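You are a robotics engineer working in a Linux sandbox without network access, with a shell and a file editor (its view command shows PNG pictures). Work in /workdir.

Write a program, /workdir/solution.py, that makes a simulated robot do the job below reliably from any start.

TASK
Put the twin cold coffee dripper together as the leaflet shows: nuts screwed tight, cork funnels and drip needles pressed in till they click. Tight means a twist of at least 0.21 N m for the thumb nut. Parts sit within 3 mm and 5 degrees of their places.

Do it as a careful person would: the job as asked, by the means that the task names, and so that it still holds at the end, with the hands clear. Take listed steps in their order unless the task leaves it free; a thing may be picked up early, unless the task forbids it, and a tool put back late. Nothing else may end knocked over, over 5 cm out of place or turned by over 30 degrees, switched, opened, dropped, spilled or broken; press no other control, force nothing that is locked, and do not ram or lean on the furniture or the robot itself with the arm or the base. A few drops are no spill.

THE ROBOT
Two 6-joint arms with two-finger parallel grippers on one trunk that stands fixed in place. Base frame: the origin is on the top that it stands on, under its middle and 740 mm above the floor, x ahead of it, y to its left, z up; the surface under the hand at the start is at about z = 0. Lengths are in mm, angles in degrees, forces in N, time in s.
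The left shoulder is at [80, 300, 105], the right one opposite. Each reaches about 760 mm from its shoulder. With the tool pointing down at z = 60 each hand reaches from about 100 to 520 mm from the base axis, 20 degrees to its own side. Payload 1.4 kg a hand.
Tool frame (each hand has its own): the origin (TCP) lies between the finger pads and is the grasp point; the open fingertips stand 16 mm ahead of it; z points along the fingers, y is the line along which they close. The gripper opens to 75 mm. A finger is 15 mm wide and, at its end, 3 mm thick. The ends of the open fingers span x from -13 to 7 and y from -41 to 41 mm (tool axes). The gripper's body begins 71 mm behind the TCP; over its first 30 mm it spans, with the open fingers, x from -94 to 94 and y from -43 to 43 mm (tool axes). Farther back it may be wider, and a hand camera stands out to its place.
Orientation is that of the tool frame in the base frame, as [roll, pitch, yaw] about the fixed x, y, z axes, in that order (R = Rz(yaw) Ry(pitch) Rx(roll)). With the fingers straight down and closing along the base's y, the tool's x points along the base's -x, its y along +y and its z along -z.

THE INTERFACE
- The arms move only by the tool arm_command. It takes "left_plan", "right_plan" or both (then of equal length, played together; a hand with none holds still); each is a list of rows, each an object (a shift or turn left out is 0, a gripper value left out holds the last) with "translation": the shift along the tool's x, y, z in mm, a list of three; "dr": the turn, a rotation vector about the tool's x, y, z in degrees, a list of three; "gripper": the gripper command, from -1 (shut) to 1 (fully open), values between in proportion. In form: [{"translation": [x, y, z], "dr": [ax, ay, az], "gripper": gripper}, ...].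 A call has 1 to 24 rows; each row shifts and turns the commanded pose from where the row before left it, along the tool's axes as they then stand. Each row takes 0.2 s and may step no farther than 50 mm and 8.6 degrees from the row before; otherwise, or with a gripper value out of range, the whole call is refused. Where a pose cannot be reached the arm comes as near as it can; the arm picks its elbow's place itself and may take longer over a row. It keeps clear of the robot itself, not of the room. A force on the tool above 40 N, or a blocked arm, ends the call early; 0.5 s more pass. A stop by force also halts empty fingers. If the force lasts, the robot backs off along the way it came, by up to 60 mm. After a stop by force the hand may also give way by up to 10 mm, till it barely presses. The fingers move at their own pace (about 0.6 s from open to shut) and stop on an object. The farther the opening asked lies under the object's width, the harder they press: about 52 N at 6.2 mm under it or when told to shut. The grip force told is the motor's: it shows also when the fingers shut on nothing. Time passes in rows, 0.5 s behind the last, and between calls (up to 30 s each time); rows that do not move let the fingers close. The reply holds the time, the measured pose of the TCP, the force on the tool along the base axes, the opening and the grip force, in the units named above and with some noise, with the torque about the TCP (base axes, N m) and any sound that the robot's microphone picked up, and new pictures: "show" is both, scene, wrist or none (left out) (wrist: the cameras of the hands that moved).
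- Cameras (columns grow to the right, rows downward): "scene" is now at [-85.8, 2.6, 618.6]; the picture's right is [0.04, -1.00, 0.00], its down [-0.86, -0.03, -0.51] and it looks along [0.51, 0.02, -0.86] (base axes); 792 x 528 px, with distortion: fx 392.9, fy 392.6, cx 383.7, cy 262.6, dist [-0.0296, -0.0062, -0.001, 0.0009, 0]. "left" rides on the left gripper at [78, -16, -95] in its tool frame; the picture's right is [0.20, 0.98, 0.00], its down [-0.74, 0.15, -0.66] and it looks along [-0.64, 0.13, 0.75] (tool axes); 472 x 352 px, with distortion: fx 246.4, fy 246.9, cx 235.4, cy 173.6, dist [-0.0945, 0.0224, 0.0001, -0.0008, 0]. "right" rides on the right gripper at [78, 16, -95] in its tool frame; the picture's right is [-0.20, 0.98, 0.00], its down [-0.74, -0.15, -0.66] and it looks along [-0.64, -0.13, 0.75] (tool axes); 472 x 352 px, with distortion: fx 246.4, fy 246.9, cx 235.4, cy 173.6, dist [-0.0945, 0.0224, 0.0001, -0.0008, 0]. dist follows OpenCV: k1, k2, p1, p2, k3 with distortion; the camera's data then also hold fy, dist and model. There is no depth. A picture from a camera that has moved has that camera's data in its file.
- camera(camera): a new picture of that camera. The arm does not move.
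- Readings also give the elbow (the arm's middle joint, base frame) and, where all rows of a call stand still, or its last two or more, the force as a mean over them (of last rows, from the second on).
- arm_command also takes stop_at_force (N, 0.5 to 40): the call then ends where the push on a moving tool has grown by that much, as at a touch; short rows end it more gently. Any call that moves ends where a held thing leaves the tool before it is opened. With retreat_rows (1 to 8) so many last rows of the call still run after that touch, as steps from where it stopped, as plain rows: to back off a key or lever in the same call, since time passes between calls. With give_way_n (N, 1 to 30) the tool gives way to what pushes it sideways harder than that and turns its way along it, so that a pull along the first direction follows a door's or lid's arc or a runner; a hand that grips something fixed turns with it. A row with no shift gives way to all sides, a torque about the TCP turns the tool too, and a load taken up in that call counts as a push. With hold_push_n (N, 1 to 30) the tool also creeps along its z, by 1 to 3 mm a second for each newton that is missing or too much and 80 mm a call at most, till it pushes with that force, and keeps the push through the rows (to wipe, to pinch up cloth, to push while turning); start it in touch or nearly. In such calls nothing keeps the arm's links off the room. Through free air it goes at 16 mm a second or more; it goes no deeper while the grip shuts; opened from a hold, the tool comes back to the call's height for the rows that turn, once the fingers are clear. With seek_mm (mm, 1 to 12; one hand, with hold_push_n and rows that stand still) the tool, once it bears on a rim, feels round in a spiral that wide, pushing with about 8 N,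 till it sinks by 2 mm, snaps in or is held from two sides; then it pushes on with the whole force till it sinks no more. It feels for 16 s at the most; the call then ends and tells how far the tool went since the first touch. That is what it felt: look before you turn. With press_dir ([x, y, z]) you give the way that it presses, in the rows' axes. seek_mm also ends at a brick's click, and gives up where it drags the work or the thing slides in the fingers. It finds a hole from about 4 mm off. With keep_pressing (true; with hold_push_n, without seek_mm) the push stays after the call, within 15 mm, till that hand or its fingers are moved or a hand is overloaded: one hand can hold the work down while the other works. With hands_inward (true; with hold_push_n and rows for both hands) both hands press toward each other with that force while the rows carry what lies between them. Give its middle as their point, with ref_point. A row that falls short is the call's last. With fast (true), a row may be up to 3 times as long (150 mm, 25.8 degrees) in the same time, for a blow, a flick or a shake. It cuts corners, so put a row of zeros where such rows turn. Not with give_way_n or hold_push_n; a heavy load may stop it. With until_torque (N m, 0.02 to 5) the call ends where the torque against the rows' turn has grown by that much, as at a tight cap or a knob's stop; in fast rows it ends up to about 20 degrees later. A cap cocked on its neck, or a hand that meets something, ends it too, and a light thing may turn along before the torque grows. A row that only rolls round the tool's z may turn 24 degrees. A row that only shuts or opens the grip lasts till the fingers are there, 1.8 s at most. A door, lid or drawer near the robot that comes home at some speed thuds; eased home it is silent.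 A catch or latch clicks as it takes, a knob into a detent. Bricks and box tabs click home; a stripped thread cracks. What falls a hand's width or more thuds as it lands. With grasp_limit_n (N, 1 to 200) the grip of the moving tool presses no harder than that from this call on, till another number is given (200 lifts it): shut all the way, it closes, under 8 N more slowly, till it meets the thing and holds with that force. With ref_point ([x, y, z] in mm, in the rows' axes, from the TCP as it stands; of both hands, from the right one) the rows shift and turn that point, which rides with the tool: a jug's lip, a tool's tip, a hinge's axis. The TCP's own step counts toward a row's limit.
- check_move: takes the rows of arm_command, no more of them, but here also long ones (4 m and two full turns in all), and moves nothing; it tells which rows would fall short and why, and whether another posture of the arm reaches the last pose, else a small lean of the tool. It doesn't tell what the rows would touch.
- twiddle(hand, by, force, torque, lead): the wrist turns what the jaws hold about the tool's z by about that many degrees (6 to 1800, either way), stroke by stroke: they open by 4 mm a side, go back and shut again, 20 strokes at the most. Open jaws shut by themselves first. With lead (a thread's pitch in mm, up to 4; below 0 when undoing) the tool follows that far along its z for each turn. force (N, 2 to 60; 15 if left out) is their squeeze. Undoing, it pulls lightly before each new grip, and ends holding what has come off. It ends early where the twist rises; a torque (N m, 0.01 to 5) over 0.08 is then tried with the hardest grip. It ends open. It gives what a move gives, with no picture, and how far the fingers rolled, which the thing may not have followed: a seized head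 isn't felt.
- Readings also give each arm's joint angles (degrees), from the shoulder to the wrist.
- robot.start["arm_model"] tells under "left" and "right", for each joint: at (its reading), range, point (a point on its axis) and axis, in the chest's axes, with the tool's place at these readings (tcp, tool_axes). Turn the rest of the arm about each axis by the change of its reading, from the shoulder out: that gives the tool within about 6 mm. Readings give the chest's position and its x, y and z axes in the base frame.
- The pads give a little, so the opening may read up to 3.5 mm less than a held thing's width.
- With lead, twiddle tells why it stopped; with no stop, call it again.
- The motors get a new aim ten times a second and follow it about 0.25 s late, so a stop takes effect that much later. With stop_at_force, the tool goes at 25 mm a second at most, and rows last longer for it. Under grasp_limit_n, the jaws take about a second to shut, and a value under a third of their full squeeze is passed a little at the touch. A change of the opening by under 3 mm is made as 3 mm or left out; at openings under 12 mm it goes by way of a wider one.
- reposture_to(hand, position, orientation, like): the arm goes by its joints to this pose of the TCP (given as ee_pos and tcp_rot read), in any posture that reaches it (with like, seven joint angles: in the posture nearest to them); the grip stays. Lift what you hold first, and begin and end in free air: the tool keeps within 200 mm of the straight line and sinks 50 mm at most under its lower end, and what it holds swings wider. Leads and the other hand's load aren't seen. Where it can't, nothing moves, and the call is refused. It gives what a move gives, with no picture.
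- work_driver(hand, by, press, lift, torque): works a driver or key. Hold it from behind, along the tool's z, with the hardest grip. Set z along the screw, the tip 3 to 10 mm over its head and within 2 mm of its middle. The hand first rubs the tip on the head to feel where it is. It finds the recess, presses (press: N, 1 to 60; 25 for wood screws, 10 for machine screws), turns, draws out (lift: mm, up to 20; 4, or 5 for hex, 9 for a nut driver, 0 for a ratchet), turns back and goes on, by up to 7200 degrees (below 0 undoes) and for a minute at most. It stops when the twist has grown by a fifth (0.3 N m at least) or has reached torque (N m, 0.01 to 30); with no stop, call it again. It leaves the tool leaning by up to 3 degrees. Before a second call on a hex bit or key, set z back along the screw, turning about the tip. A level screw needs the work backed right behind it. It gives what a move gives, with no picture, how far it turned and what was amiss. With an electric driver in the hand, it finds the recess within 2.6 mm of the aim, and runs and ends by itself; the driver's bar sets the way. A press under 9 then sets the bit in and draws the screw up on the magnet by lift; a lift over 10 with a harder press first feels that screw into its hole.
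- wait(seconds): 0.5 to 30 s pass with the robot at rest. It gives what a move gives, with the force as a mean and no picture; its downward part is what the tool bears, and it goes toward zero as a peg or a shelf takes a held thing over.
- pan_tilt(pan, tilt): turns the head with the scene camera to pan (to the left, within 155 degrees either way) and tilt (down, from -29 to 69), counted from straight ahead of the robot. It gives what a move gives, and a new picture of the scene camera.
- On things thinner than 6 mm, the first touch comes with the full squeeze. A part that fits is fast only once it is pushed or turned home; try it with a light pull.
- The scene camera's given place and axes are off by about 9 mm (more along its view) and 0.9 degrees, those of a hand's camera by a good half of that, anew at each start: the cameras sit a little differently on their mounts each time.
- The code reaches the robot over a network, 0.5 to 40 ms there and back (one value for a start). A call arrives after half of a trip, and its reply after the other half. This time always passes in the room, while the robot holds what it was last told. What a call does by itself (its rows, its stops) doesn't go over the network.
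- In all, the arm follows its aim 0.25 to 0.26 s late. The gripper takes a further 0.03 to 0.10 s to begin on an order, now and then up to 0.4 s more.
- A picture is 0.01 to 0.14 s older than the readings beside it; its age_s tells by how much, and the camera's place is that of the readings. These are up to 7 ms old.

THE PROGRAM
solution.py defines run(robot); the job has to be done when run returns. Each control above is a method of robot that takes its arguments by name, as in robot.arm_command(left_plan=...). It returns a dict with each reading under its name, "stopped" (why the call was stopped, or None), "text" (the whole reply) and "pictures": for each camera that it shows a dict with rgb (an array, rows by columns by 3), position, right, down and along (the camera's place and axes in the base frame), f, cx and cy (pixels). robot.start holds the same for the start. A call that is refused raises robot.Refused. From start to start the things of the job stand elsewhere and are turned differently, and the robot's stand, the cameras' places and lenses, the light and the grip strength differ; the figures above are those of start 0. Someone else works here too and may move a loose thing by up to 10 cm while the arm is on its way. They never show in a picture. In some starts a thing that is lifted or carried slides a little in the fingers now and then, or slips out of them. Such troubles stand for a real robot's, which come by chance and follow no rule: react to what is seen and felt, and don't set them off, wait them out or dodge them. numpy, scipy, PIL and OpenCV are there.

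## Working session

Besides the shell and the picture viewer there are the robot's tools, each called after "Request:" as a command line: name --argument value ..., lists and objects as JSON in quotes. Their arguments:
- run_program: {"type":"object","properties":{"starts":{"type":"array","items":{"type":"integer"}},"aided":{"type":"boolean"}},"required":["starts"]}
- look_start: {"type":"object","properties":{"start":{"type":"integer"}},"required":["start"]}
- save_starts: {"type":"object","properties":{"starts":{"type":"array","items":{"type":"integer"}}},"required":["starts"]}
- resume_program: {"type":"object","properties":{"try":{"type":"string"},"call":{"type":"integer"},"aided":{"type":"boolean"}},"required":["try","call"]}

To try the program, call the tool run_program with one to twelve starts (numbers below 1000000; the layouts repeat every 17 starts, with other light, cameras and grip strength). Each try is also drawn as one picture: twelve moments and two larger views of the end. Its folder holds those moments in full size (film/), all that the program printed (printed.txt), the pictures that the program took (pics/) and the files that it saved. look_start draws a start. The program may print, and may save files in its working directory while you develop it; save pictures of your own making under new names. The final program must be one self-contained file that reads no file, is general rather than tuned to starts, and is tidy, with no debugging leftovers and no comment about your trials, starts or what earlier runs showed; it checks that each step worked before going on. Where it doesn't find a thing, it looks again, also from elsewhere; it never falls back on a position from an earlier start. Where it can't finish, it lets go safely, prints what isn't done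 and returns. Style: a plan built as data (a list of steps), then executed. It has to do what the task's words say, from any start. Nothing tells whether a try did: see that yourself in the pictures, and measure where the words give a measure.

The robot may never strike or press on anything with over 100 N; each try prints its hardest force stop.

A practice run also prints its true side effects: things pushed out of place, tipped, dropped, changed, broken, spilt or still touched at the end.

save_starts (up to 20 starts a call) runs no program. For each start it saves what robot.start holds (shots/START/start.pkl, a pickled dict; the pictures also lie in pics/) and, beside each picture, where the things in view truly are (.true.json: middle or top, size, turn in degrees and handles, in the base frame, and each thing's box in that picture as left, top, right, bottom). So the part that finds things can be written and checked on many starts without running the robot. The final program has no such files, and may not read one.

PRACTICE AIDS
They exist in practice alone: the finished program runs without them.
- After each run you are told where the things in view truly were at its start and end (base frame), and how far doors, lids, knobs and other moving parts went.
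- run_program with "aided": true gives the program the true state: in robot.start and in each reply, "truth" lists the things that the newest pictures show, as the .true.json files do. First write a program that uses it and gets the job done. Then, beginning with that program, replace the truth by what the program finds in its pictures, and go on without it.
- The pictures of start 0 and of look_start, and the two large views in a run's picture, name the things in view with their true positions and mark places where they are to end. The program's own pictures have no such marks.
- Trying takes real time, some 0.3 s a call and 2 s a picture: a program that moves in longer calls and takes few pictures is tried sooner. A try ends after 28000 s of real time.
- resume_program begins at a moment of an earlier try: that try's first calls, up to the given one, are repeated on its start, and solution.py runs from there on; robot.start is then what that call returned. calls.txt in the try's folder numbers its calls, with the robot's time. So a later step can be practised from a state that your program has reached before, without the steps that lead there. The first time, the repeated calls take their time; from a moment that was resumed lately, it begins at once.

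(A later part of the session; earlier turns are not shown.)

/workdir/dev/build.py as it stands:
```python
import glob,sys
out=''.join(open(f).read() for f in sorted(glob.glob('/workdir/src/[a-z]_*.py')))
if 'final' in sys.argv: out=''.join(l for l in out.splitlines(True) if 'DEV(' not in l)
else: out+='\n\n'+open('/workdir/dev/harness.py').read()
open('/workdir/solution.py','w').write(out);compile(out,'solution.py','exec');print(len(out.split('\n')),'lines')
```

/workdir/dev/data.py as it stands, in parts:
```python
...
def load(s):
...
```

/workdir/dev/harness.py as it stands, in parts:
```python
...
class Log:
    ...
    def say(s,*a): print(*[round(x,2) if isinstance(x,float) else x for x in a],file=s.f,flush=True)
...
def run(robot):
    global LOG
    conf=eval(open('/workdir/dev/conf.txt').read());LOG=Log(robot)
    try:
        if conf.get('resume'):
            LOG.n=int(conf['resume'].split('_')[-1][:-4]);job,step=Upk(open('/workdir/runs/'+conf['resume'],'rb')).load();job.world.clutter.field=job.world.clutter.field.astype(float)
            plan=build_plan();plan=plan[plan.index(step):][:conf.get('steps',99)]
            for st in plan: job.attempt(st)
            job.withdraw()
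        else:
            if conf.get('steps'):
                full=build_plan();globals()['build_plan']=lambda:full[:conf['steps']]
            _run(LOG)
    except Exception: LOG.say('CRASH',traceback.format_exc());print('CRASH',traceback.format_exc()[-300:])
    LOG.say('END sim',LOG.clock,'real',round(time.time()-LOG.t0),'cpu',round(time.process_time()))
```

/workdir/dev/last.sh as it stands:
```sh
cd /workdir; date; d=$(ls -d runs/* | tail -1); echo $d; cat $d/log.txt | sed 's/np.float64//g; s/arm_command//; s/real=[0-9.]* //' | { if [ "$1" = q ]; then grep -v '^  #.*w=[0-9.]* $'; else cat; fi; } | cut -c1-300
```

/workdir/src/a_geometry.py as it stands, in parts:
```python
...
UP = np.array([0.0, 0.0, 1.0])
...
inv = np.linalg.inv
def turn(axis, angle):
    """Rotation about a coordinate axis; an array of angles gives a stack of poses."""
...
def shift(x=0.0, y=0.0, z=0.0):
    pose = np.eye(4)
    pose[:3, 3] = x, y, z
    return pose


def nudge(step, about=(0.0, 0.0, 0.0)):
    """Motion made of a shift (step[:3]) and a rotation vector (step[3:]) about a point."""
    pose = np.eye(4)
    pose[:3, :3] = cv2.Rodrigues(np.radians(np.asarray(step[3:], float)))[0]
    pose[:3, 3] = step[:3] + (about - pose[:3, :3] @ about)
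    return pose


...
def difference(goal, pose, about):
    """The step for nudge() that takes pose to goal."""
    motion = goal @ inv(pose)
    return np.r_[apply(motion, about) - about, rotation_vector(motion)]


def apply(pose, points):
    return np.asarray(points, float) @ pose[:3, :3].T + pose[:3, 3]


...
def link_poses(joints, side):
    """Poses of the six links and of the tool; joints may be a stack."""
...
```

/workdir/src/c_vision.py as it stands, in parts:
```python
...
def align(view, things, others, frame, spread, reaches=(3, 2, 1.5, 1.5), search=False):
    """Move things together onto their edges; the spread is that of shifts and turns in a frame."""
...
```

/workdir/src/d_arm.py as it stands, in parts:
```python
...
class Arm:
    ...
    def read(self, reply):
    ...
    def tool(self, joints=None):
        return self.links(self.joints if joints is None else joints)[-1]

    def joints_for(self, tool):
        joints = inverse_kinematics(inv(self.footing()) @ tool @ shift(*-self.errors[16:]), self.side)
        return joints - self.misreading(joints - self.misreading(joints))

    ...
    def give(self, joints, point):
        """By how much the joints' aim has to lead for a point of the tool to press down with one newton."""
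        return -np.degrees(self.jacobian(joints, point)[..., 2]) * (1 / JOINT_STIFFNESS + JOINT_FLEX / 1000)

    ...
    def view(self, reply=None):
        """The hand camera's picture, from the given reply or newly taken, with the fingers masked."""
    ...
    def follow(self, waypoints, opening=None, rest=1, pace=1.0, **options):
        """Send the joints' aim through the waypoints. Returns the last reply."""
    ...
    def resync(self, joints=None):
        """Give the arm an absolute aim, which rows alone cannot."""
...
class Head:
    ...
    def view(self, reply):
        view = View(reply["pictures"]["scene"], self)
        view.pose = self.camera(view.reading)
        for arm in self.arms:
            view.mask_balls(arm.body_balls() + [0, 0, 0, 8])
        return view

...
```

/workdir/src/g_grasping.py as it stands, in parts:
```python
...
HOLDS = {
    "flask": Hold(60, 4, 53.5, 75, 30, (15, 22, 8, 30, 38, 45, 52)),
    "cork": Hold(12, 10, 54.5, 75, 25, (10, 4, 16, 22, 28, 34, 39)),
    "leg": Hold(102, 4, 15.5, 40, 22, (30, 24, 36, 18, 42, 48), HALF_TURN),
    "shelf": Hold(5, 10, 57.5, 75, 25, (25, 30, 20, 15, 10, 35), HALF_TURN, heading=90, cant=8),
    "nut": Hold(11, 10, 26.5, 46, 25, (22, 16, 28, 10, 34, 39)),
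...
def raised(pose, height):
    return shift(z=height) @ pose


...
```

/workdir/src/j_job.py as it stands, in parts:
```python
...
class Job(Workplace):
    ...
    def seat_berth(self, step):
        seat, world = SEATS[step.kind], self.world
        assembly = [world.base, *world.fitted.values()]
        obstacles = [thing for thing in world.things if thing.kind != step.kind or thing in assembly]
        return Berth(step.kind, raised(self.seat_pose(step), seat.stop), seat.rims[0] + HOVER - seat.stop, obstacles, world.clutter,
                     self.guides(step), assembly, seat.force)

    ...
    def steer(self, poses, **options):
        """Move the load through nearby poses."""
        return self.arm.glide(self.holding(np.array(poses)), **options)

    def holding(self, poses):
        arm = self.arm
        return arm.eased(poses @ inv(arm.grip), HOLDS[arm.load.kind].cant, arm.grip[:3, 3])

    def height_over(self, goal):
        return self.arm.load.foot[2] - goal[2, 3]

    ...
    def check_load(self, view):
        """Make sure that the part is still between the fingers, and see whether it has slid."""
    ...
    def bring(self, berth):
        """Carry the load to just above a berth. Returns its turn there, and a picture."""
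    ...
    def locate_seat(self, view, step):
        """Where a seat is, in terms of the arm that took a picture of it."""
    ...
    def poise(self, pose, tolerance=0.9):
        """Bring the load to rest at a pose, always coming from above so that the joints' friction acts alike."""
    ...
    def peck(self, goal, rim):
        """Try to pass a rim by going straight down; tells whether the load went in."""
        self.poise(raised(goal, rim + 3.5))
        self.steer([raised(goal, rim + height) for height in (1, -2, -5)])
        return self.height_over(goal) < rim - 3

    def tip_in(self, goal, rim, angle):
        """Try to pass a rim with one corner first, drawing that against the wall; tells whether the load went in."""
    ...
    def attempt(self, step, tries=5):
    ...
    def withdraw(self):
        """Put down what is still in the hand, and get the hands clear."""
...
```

```bash
cd /workdir; grep -v "^  #" runs/036_start1/log.txt | grep -v "   pic" | cut -c1-170 | awk '/STEP fit the left leg/{f=1} f' | grep -E "^(STEP|take|review leg|gripped|inhand|   truth|SLID|bring|goal|peck|lower|VERIFY|TROUBLE)" | head -75; ls runs/036_start1/*.jpg | tr '\n' ' ' | sed 's/runs.036_start1.//g' | cut -c1-1500
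```

```text
STEP fit the left leg state_113.pkl sim 272.3 real 359
take leg [485.71 116.4    4.  ] left 53.36 30.0 -0.09
review leg [485.71 116.4    4.  ] [0.66 1.43 0.  ] 0.6
review leg [486.37 117.83   4.  ] [-0.09  0.88  0.  ] 0.62
   truth leg [490.0, 120.0, 76.0] [4.0, 148.0] tilt 0 yaw -90.0 | believed-true [-3.71 -1.29] 0.0 tilt 0.0
gripped 15.4 [ 0.28  0.66  0.75 -0.09  0.13 -0.  ]
inhand [-1.13  0.18  0.86 -0.45 -0.24  0.06] 0.74 [-1.68  0.09  1.57 -0.58 -0.98  0.42] 0.73
   truth leg [442.0, 123.0, 164.0] [91.0, 237.0] tilt 2 yaw -90.0 | believed-true [-4.86 -3.91] 1.4 tilt 1.8
bring 27.94 0.02
inhand [-1.06  0.24  0.86 -0.49 -0.15 -0.09] 0.84 [-2.14  0.29  1.95 -0.49  0.06  0.13] 0.82
   truth leg [324.0, 183.0, 180.0] [108.0, 252.0] tilt 1 yaw -91.0 | believed-true [-4.18 -2.82] 1.1 tilt 0.3
inhand [-0.96  0.32  0.77 -0.41 -0.28 -0.27] 0.76 [-1.94  0.4   1.73 -0.39 -0.09 -0.14] 0.77
   truth leg [368.0, 182.0, 106.0] [34.0, 178.0] tilt 1 yaw -90.0 | believed-true [-4.11 -1.66] 0.7 tilt 0.3
goal [364.86 182.87   8.86] [-1.19  1.78  0.87  0.15  0.04  0.42]
peck [0. 0. 0.] [ 0.32 -1.37  6.57 -1.24 -0.47 -0.45] 16
lower [ 0.55 -0.96  2.63 -0.89 -0.46 -0.55] 0.0
VERIFY fit the left leg [ 1.16  0.79 -2.12  0.38  0.57  0.  ] [1.27 0.43 0.94 0.24 0.57 0.  ] 0.7
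   truth leg [370.0, 185.0, 80.0] [8.0, 152.0] tilt 0 yaw -90.0 | believed-true [-3.96 -3.92] 0.0 tilt 0.0
STEP fit the right leg state_132.pkl sim 318.8 real 415
take leg [486.49  16.51   4.  ] left 54.53 30.0 1.01
review leg [486.49  16.51   4.  ] [-2.56  5.63 -0.  ] 0.31
review leg [486.49  16.51   4.  ] [1.56 1.93 0.  ] 0.62
   truth leg [490.0, 20.0, 76.0] [4.0, 148.0] tilt 0 yaw -90.0 | believed-true [-1.95 -1.55] -0.0 tilt 0.0
gripped 15.4 [-1.01  0.47 -1.52  0.01 -0.1   0.12]
inhand [-0.93  0.33  0.45 -0.37 -0.3   0.07] 0.79 [-1.69  0.42  0.96 -0.35 -0.25  0.17] 0.81
   truth leg [431.0, 26.0, 185.0] [110.0, 260.0] tilt 9 yaw -91.0 | believed-true [-3.51 -2.68] 4.0 tilt 9.7
bring 26.3 0.02
inhand [-0.57  0.02  0.31 -0.27 -0.58  0.52] 0.8 [-1.18  0.06  0.77 -0.25 -0.41  0.62] 0.8
   truth leg [313.0, -39.0, 181.0] [106.0, 255.0] tilt 9 yaw -91.0 | believed-true [-2.39 -2.56] 4.3 tilt 9.3
inhand [-0.78  0.42  0.35 -0.35 -0.04 -0.22] 0.81 [-1.35  0.51  0.78 -0.32 -0.01 -0.16] 0.82
   truth leg [367.0, -45.0, 106.0] [33.0, 178.0] tilt 1 yaw -90.0 | believed-true [-1.85 -2.69] 0.6 tilt 0.3
goal [367.19 -47.69   8.01] [1.05 1.25 0.02 0.27 0.18 0.81]
peck [0. 0. 0.] [-0.71 -1.36 14.57 -0.77 -1.16 -0.19] 16
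peck [-0.81  0.74  0.  ] [ 0.06  1.37 14.74 -0.52 -1.55  0.17] 16
peck [ 0.14 -1.55  0.  ] [ 0.34 -0.41 14.1  -0.26 -1.24  0.1 ] 16
peck [1.16 1.51 0.  ] [ 1.88  0.2  13.95 -0.85 -0.87  0.05] 16
peck [-2.17 -0.38  0.  ] [-2.33 -0.17 16.22 -0.72 -1.25  0.25] 16
peck [ 2.08 -1.32  0.  ] [ 2.7   0.14 14.08 -0.33 -1.25  0.06] 16
TROUBLE fit the right leg the leg does not go in
STEP fit the right leg state_161.pkl sim 367.6 real 492
bring 26.3 0.02
inhand [-0.62  0.08  0.3  -0.05 -0.37  0.34] 0.79 [-1.78  0.26  1.01  0.02  0.56  0.29] 0.79
   truth leg [315.0, -36.0, 186.0] [111.0, 261.0] tilt 10 yaw -91.0 | believed-true [-3.13 -3.46] 4.2 tilt 10.1
inhand [-0.81  0.31  0.37 -0.07  0.18 -0.13] 0.8 [-1.4   0.38  0.92 -0.05  0.42 -0.08] 0.8
   truth leg [363.0, -44.0, 104.0] [31.0, 176.0] tilt 1 yaw -90.0 | believed-true [-1.35 -2.05] 0.5 tilt 0.7
goal [366.84 -47.61   7.8 ] [ 0.71  1.32 -0.2   0.2   0.26  0.69]
peck [0. 0. 0.] [ 2.3   0.5  13.59 -0.44 -1.24  0.28] 16
peck [-0.81  0.74  0.  ] [-1.49  1.25 16.37 -0.43 -0.95 -0.13] 16
peck [ 0.14 -1.55  0.  ] [ 0.48 -1.05 14.8  -0.35 -1.14  0.03] 16
peck [1.16 1.51 0.  ] [ 0.79  3.56 16.53 -0.41 -1.25 -0.21] 16
peck [-2.17 -0.38  0.  ] [-1.65  1.14 16.28 -0.36 -1.14  0.13] 16
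peck [ 2.08 -1.32  0.  ] [ 1.95 -0.51 14.68 -0.34 -0.94  0.02] 16
TROUBLE fit the right leg the leg does not go in
STEP fit the right leg state_186.pkl sim 407.4 real 557
bring 26.3 0.02
inhand [-0.59  0.07  0.25  0.03 -0.41  0.32] 0.8 [-1.91  0.28  1.09  0.15  0.78  0.26] 0.78
   truth leg [315.0, -37.0, 183.0] [108.0, 258.0] tilt 9 yaw -91.0 | believed-true [-3.1 -2.5] 4.3 tilt 9.7
inhand [-0.89  0.34  0.46 -0.06  0.28 -0.18] 0.81 [-1.57  0.49  1.02 -0.03  0.54 -0.21] 0.82
   truth leg [366.0, -45.0, 108.0] [36.0, 180.0] tilt 0 yaw -90.0 | believed-true [-1.77 -1.79] -0.1 tilt 0.2
goal [366.81 -47.4    7.85] [ 0.68  1.53 -0.15  0.25  0.31  0.66]
peck [0. 0. 0.] [ 1.74  0.44 14.41 -0.75 -1.39  0.36] 16
peck [-0.81  0.74  0.  ] [ 1.33 -0.28 14.32 -0.74 -1.39  0.06] 16
peck [ 0.14 -1.55  0.  ] [ 0.23 -1.29 14.22 -0.14 -1.28  0.  ] 16
peck [1.16 1.51 0.  ] [ 0.08  3.36 16.05 -0.38 -0.61 -0.06] 16
peck [-2.17 -0.38  0.  ] [-1.46  0.38 16.35 -0.76 -1.39  0.06] 16
peck [ 2.08 -1.32  0.  ] [ 2.53  0.32 13.67 -0.47 -1.29  0.01] 16
TROUBLE fit the right leg the leg does not go in
STEP fit the right leg state_214.pkl sim 451.3 real 629
bring 26.3 0.02
inhand [-0.67  0.12  0.35  0.09 -0.39  0.29] 0.79 [-1.82  0.32  1.06  0.17  0.61  0.2 ] 0.78
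   truth leg [316.0, -36.0, 182.0] [108.0, 257.0] tilt 9 yaw -91.0 | believed-true [-3.45 -3.29] 3.9 tilt 9.5
inhand [-0.8   0.34  0.33 -0.    0.19 -0.19] 0.82 [-1.4   0.39  0.79 -0.01  0.19 -0.08] 0.81
   truth leg [364.0, -44.0, 104.0] [32.0, 177.0] tilt 1 yaw -90.0 | believed-true [-1.81 -2.21] 0.2 tilt 0.7
goal [367.22 -47.84   7.91] [ 1.08  1.1  -0.09  0.21  0.19  0.73]
peck [0. 0. 0.] [ 0.91  0.47 14.16 -0.54 -1.17  0.29] 16
v001_overview.jpg v002_calibration.jpg v003_calibration.jpg v004_calibration.jpg v005_calibration.jpg v006_calibration.jpg v007_calibration.jpg v008_approach.jpg v009_look.jpg v010_search.jpg v011_search.jpg v012_approach.jpg v013_look.jpg v014_inhand.jpg v015_inhand.jpg v016_inhand.jpg v017_seat.jpg v018_seat.jpg v019_verify.jpg v020_approach.jpg v021_look.jpg v022_inhand.jpg v023_inhand.jpg v024_inhand.jpg v025_seat.jpg v026_seat.jpg v027_verify.jpg v028_approach.jpg v029_look.jpg v030_inhand.jpg v031_inhand.jpg v032_inhand.jpg v033_seat.jpg v034_seat.jpg v035_verify.jpg v036_approach.jpg v037_look.jpg v038_inhand.jpg v039_inhand.jpg v040_inhand.jpg v041_seat.jpg v042_seat.jpg v043_verify.jpg v044_approach.jpg v045_look.jpg v046_inhand.jpg v047_inhand.jpg v048_inhand.jpg v049_seat.jpg v050_seat.jpg v051_verify.jpg v052_approach.jpg v053_look.jpg v054_inhand.jpg v055_inhand.jpg v056_inhand.jpg v057_seat.jpg v058_inhand.jpg v059_inhand.jpg v060_seat.jpg v061_inhand.jpg v062_inhand.jpg v063_seat.jpg v064_inhand.jpg v065_inhand.jpg v066_seat.jpg v067_inhand.jpg v068_inhand.jpg v069_seat.jpg v070_inhand.jpg v071_inhand.jpg 
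```

```bash
cd /workdir/runs/036_start1; python3 - <<'E'
import cv2,numpy as np
f=['v057_seat.jpg','v056_inhand.jpg','v016_inhand.jpg','v013_look.jpg']
I=[cv2.imread(x) for x in f];cv2.imwrite('/tmp/a.png',np.vstack([np.hstack(I[:2]),np.hstack(I[2:])]))
E
```

```text
(no output)
```

View /tmp/a.png

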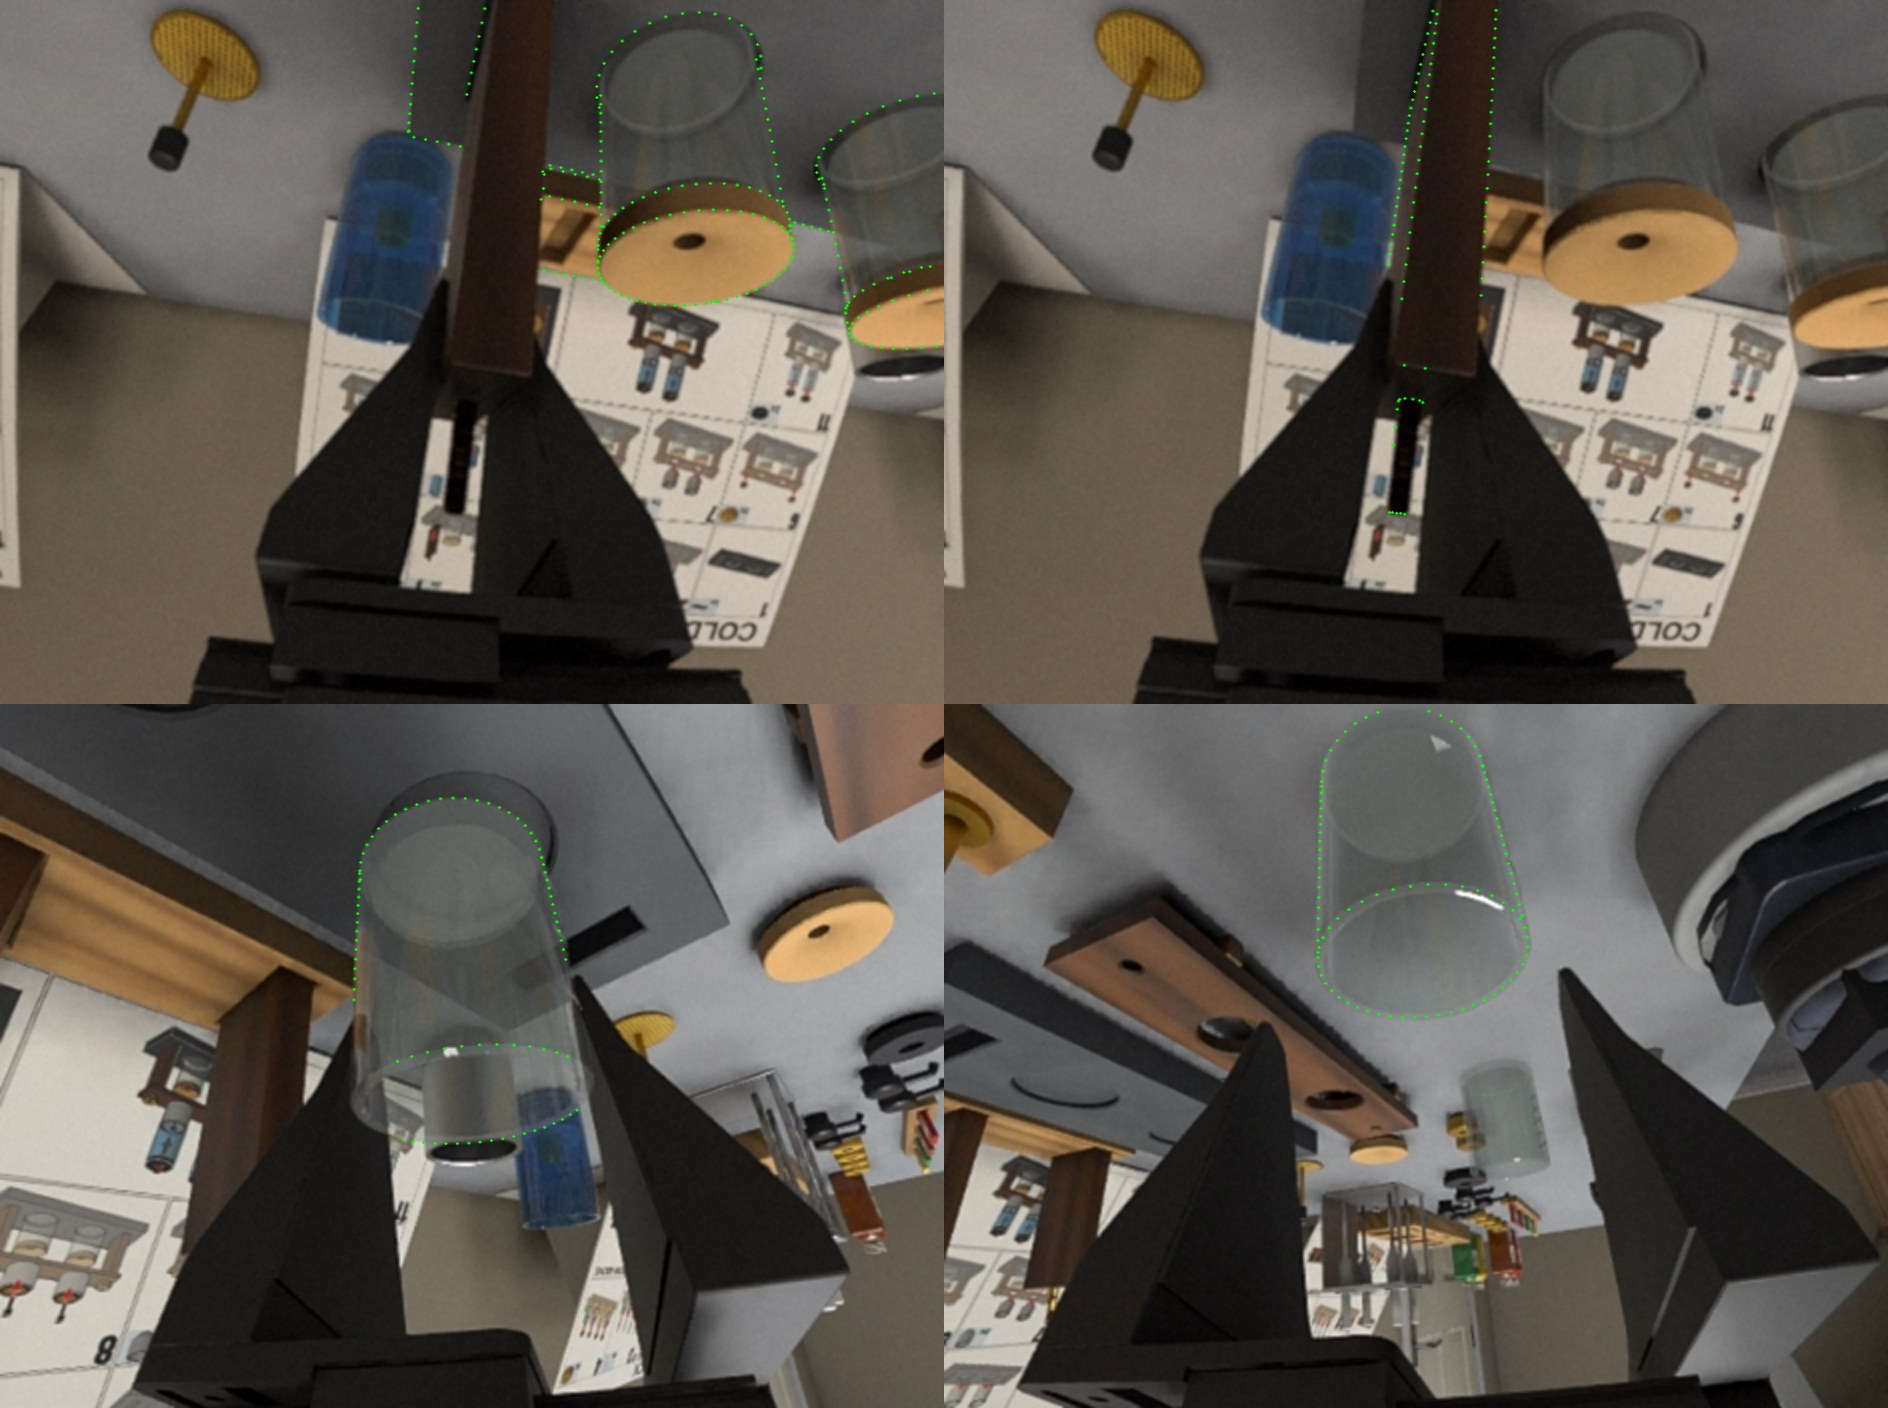

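```bash
cd /workdir; python3 - <<'E'
p='dev/harness.py';s=open(p).read()
s=s.replace('''            for st in plan: job.attempt(st)
            job.withdraw()
''','''            if conf.get('exp'): exec(open('/workdir/dev/'+conf['exp']).read(),dict(globals(),job=job,step=step))
            else:
                for st in plan: job.attempt(st)
                job.withdraw()
''')
open(p,'w').write(s)
E
cat > dev/x1.py <<'E'
arm=job.arm;spin,view=job.bring(job.seat_berth(step));goal=job.locate_seat(view,step)@spin
W=lambda: difference(arm.load.pose,goal,arm.load.foot)
def out():
    h=job.height_over(goal);job.steer([raised(goal,x) for x in np.arange(h+4,30,6)])
for yaw in (-1.6,-.8,0,.8):
    g=goal@turn(Z,yaw);ok=job.tip_in(g,16,4);LOG.say('X tip yaw',yaw,W())
    if not ok:
        q=arm.joints_for(job.holding(raised(g,14)));gv=arm.give(q,arm.grip[:3,3])
        for F in (6,12):
            arm.follow([q+arm.bias+F*gv],rest=1);LOG.say('X   push',F,W(),arm.reply['left_contact_force'])
            if job.height_over(goal)<11: break
        arm.follow([arm.joints],rest=0)
    out()
for off in ((0,0),(1.5,1.5),(-1.5,1.5)):
    g=shift(*off)@goal;job.poise(raised(g,19.5));job.steer([raised(g,17),raised(g,14)]);LOG.say('X seek start',off,W())
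    Rm=link_poses(arm.aim,1)[-1][:3,:3]
    o=arm.read(LOG.arm_command(left_plan=[{}]*3,hold_push_n=8,seek_mm=5,press_dir=(Rm.T@-UP).tolist()));LOG.say('X seek',W(),o['text'][:400])
    arm.resync();out()
job.check_load(arm.view())
E
echo "{'resume':'036_start1/state_161.pkl','exp':'x1.py'}" > dev/conf.txt; python3 dev/build.py; sed -n '160,163p' runs/036_start1/calls.txt | cut -c1-150; grep -E "#(160|161|162) " runs/036_start1/log.txt | cut -c1-100
```

```text
2069 lines
160 365.4 s reposture_to
161 367.6 s arm_command
162 368.8 s arm_command
163 371.1 s arm_command
  #160 reposture_to left t=365.4 real=1.7 rows=0 F=[-1.2, 2.6, -1.0] w=15.4 
  #161 arm_command left t=367.6 real=3.5 rows=8 F=[1.3, -1.8, 1.3] w=15.4 
  #162 arm_command left t=368.8 real=2.3 rows=3 F=[-0.3, 1.9, -0.5] w=15.4 
```

Request:
resume_program --try "036_start1" --call 161 --aided true

```text
start 1: the program ran to its end; ended at 487 s after 54 calls; force stops 0; side effects: cd leg1 is still touched; picture: runs/037_start1/film.png
truly, at the start (base frame, mm): dripper shelf middle [245.0, 70.0, 17.0], turned -90.0 degrees; dripper leg middle [490.0, 120.0, 76.0], turned -90.0 degrees; coffee flask middle [147.0, 184.0, 36.0], turned -118.0 degrees; grounds cup middle [475.0, 242.0, 34.0], turned -118.0 degrees; mesh filter middle [391.0, 309.0, 30.0], turned 91.0 degrees; water tank middle [492.0, 355.0, 48.0], turned 171.0 degrees; dripper leg middle [490.0, 20.0, 76.0], turned -90.0 degrees; coffee flask middle [131.0, -148.0, 36.0], turned -85.0 degrees; grounds cup middle [316.0, -143.0, 34.0], turned -120.0 degrees; mesh filter middle [425.0, -168.0, 30.0], turned -16.0 degrees; water tank middle [473.0, -77.0, 48.0], turned -8.0 degrees; tank lid middle [291.0, -237.0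, 8.0], turned -163.0 degrees; cork funnel middle [284.0, 276.0, 8.0], turned 101.0 degrees; thumb nut middle [199.0, 304.0, 8.0], turned 66.0 degrees; drip needle middle [230.0, -117.0, 52.0], turned 90.0 degrees; cork funnel middle [619.0, -220.0, 8.0], turned -66.0 degrees
truly, at the end (base frame, mm): dripper shelf middle [245.0, 70.0, 17.0], turned -90.0 degrees; dripper leg middle [370.0, 185.0, 80.0], turned -90.0 degrees; coffee flask middle [370.0, 19.0, 55.0], turned -148.0 degrees; grounds cup middle [475.0, 242.0, 34.0], turned -118.0 degrees; water tank middle [492.0, 355.0, 48.0], turned 171.0 degrees; tank lid middle [249.0, 461.0, 8.0], turned 173.0 degrees; dripper leg middle [362.0, -46.0, 118.0], turned -90.0 degrees; coffee flask middle [369.0, 119.0, 55.0], turned -106.0 degrees; grounds cup middle [316.0, -143.0, 34.0], turned -120.0 degrees; mesh filter middle [425.0, -168.0, 30.0], turned -16.0 degrees; water tank middle [473.0, -77.0, 48.0], turned -8.0 degrees; tank lid middle [291.0, -237.0, 8.0], turned -163.0 degrees; cork funnel middle [369.0, 119.0, 92.0], turned 72.0 degrees; drip needle middle [230.0, -117.0, 52.0], turned 90.0 degrees; cork funnel middle [370.0, 19.0, 92.0], turned -16.0 degrees; thumb nut middle [193.0, 254.0, 8.0], turned 80.0 degrees
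```

```bash
cd /workdir; grep -E "^(X|CRASH|END|goal|inhand|locate)" runs/037_start1/log.txt | cut -c1-520
```

```text
inhand [-0.6   0.12  0.27 -0.08 -0.36  0.27] 0.78 [-1.87  0.33  1.08  0.02  0.79  0.2 ] 0.78
inhand [-0.88  0.34  0.38 -0.18  0.08 -0.17] 0.81 [-1.39  0.47  0.79 -0.14  0.15 -0.18] 0.83
locate [0.93 0.92 0.23 0.2  0.12 0.69] [0.25 0.13 0.16 0.07 0.08 0.11] 0.71
X tip yaw -1.6 [ 2.35  1.09 14.34 -0.53 -1.33 -1.3 ]
X   push 6 [ 0.87  1.08 12.52 -0.27 -0.54 -1.28] [-2.6, 2.3, 0.8]
X   push 12 [-1.4   3.34 -1.6   0.78  0.65 -0.85] [-1.7, 2.6, 4.4]
X tip yaw -0.8 [ 1.18  0.16 14.14 -0.49 -1.31 -0.56]
X   push 6 [ 0.46  1.47  6.73  0.49 -0.03 -0.66] [-3.6, 3.2, -2.0]
X tip yaw 0 [ 0.42  0.53 14.27 -0.53 -1.2   0.04]
X   push 6 [ 0.17  0.56 12.82  0.36 -0.5  -0.1 ] [-2.0, 2.4, 1.2]
X   push 12 [-1.89  2.17 -1.38  1.44  0.77 -0.18] [2.0, -3.1, 8.0]
X tip yaw 0.8 [ 1.19  0.4  14.26 -0.22 -1.47  0.84]
X   push 6 [ 0.57  1.26 12.43  0.41 -0.29  0.64] [-3.1, 4.8, 0.7]
X   push 12 [-1.22  1.4  11.56  0.59 -0.09  0.42] [-1.0, 1.1, 9.0]
X seek start (0, 0) [-0.1  -0.81 14.47 -0.08 -0.11 -0.06]
X seek [ 3.38 -2.17 -1.19  0.29 -4.22  0.25] clock: 431.9
X seek start (1.5, 1.5) [ 2.18  0.75 13.49  0.19  0.08  0.08]
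X seek [ 5.8  -3.3  12.76  0.71 -5.22 -0.35] clock: 456.8
X seek start (-1.5, 1.5) [-1.29  0.66 15.92 -0.26 -0.11 -0.06]
X seek [ 7.44  0.15 11.27 -2.86 -5.49  0.8 ] clock: 484.7
inhand [0.29 0.   0.03 0.59 0.18 0.17] 0.25 [-1.72  0.35 -0.97 -0.35 12.6   0.07] 0.72
END sim 486.6 real 217 cpu 2
```

```bash
cd /workdir; cat > dev/x1.py <<'E'
arm=job.arm;spin,view=job.bring(job.seat_berth(step));goal=job.locate_seat(view,step)@spin@turn(Z,-.7)
W=lambda: difference(arm.load.pose,goal,arm.load.foot).round(1)
def out():
    h=job.height_over(goal);job.steer([raised(goal,x) for x in np.arange(h+4,31,6)],rest=1,show='wrist')
    v=arm.view(arm.reply);t=copy(arm.load);fr=arm.tool()@shift(*HOLDS['leg'].pads);x,_=align(v,[t],[],fr,[1,.5,1,.5,3,.5],search=True)
    if abs(x[4])>1.2: LOG.say('X pivot',x);arm.grip=inv(arm.tool())@t.pose
def shove(g):
    q=arm.joints_for(job.holding(raised(g,14)));gv=arm.give(q,arm.grip[:3,3]);r=[]
    for F in (5,9,13):
        if job.height_over(goal)<10: break
        arm.follow([q+arm.bias+F*gv],rest=0);r.append(round(job.height_over(goal),1))
    return r
corner=np.array([-28,8,0.]);ahead=np.sign(corner)
def P(g,h,tx,ty,d): return g@nudge(np.r_[d*ahead+(16+h)*UP,np.cross(UP,ahead)*[tx,ty,0]],corner)
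for off in ((0,0),(2,0),(-2,0),(0,2),(0,-2),(1.5,1.5),(-1.5,-1.5)):
    g=shift(*off)@goal
    job.peck(g,16);w=W();LOG.say('X P ',off,w,shove(g));out()
    job.tip_in(g,16,4);w=W();LOG.say('X T ',off,w,shove(g));out()
    job.poise(P(g,5.5,6,7,-3),1.3);job.steer([P(g,0,6,7,-3),P(g,-7,6,7,-3),P(g,-8,6,7,3),P(g,-9,6,7,10)]);w0=apply(inv(goal)@arm.load.pose,corner)-corner
    job.steer([P(g,-11,0,7,9),P(g,-12,0,4,7),P(g,-13,0,0,3)]);w=W();LOG.say('X T2',off,w0.round(1),w,shove(g));out()
E
python3 dev/build.py
```

```text
2069 lines
```

Request:
resume_program --try "036_start1" --call 161

```text
start 1: the program ran to its end; ended at 538 s after 128 calls; force stops 0; side effects: cd leg1 is still touched; picture: runs/038_start1/film.png
truly, at the start (base frame, mm): dripper shelf middle [245.0, 70.0, 17.0], turned -90.0 degrees; dripper leg middle [490.0, 120.0, 76.0], turned -90.0 degrees; coffee flask middle [147.0, 184.0, 36.0], turned -118.0 degrees; grounds cup middle [475.0, 242.0, 34.0], turned -118.0 degrees; mesh filter middle [391.0, 309.0, 30.0], turned 91.0 degrees; water tank middle [492.0, 355.0, 48.0], turned 171.0 degrees; dripper leg middle [490.0, 20.0, 76.0], turned -90.0 degrees; coffee flask middle [131.0, -148.0, 36.0], turned -85.0 degrees; grounds cup middle [316.0, -143.0, 34.0], turned -120.0 degrees; mesh filter middle [425.0, -168.0, 30.0], turned -16.0 degrees; water tank middle [473.0, -77.0, 48.0], turned -8.0 degrees; tank lid middle [291.0, -237.0, 8.0], turned -163.0 degrees; cork funnel middle [284.0, 276.0, 8.0], turned 101.0 degrees; thumb nut middle [199.0, 304.0, 8.0], turned 66.0 degrees; drip needle middle [230.0, -117.0, 52.0], turned 90.0 degrees; cork funnel middle [619.0, -220.0, 8.0], turned -66.0 degrees
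truly, at the end (base frame, mm): dripper shelf middle [245.0, 70.0, 17.0], turned -90.0 degrees; dripper leg middle [370.0, 185.0, 80.0], turned -90.0 degrees; coffee flask middle [370.0, 19.0, 55.0], turned -148.0 degrees; grounds cup middle [475.0, 242.0, 34.0], turned -118.0 degrees; water tank middle [492.0, 355.0, 48.0], turned 171.0 degrees; tank lid middle [249.0, 461.0, 8.0], turned 173.0 degrees; dripper leg middle [369.0, -47.0, 116.0], turned -90.0 degrees; coffee flask middle [369.0, 119.0, 55.0], turned -106.0 degrees; grounds cup middle [316.0, -143.0, 34.0], turned -120.0 degrees; mesh filter middle [425.0, -168.0, 30.0], turned -16.0 degrees; water tank middle [473.0, -77.0, 48.0], turned -8.0 degrees; tank lid middle [291.0, -237.0, 8.0], turned -163.0 degrees; cork funnel middle [369.0, 119.0, 92.0], turned 72.0 degrees; drip needle middle [230.0, -117.0, 52.0], turned 90.0 degrees; cork funnel middle [370.0, 19.0, 92.0], turned -17.0 degrees; thumb nut middle [193.0, 254.0, 8.0], turned 80.0 degrees
```

```bash
cd /workdir; grep -E "^(X|CRASH|END)" runs/038_start1/log.txt | sed 's/np.float64//g' | cut -c1-200
```

```text
X P  (0, 0) [ 1.1 -0.2  6.4  0.3  0.1  0.1] []
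X T  (0, 0) [ 1.  -0.4 14.2 -0.7 -1.2  0.4] [(13.2), (-0.0)]
X T2 (0, 0) [-0.3 -0.7 11. ] [ 1.   0.6  9.6 -0.8 -1.7  0.5] []
X P  (2, 0) [ 2.2 -0.1 14.  -0.2 -0.1 -0. ] [(2.7)]
X T  (2, 0) [ 1.4  2.7 16.  -0.3 -0.9 -0.1] [(15.1), (14.6), (14.2)]
X T2 (2, 0) [ 0.3 -0.5 10.5] [ 1.   0.8 11.3 -0.9 -1.6  0.3] [(5.6)]
X P  (-2, 0) [ 0.1 -1.  14.  -0.3 -0.7  0.1] [(13.6), (-0.5)]
X T  (-2, 0) [ 0.2 -0.9 14.9 -0.3 -1.5  0.4] [(14.6), (6.4)]
X T2 (-2, 0) [-0.2 -0.5 11.7] [ 0.7  1.1 12.6 -1.  -2.5  0.7] [(6.8)]
X P  (0, 2) [ 1.3  0.6  9.8 -0.3 -0.1 -0.2] []
X T  (0, 2) [-0.8  3.3 15.7 -0.6 -0.9 -0.1] [(15.7), (14.6), (-1.6)]
X T2 (0, 2) [ 0.  -0.5 10.6] [ 0.8  0.8 12.4 -1.3 -1.8  0.1] [(6.1)]
X P  (0, -2) [-0.  -1.1  9.   0.4 -0.  -0. ] []
X T  (0, -2) [ 0.  -1.7 15.1 -0.7 -1.3  0. ] [(14.3), (12.2), (-1.2)]
X T2 (0, -2) [-0.6 -0.3 13. ] [ 0.5  0.2 10.8 -0.5 -1.8  0.5] [(6.5)]
X P  (1.5, 1.5) [ 2.4  0.9 13.8 -0.4 -0.4  0. ] [(9.9)]
X T  (1.5, 1.5) [ 0.1  4.  15.7 -0.2 -0.8 -0.2] [(15.2), (14.4), (13.8)]
X T2 (1.5, 1.5) [ 0.  -0.4 10.3] [ 1.2  0.9 10.8 -0.9 -1.9  0.3] [(7.1)]
X P  (-1.5, -1.5) [ 0.5 -0.1 11.2  0.2 -0.4  0.2] [(8.7)]
X T  (-1.5, -1.5) [ 0.7 -0.5 14.1 -0.2 -1.3  0.2] [(13.4), (0.5)]
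X T2 (-1.5, -1.5) [-0.3 -0.6 12. ] [ 0.9  0.4  8.7 -0.5 -2.3  0.5] []
END sim 537.6 real 293 cpu 4
```

```bash
cd /workdir/runs/036_start1; python3 - <<'E'
import cv2,numpy as np
f=['v009_look.jpg','v010_search.jpg','v037_look.jpg','v035_verify.jpg']
I=[cv2.resize(cv2.imread(x),None,fx=.75,fy=.75,interpolation=cv2.INTER_AREA) for x in f];cv2.imwrite('/tmp/a.png',np.vstack([np.hstack(I[:2]),np.hstack(I[2:])]))
E
ls pics | head -20; cat pics/$(ls pics | grep json | head -3 | tail -1) | head -c 700
```

```text
000_left.json
000_left.png
000_right.json
000_right.png
000_scene.json
000_scene.png
009_scene.json
009_scene.png
010_scene.json
010_scene.png
011_scene.json
011_scene.png
016_right.json
016_right.png
019_right.json
019_right.png
020_right.json
020_right.png
027_left.json
027_left.png
{"position": [-76.8, 10.1, 629.5], "right": [0.1208, -0.9927, 0.0], "down": [-0.774, -0.0942, -0.6262], "along": [0.6216, 0.0757, -0.7797], "f": 369.5, "cx": 383.7, "cy": 262.6, "fy": 369.2, "dist": [-0.0296, -0.0062, -0.001, 0.0009, 0], "model": "radial", "age_s": 0.028}
```

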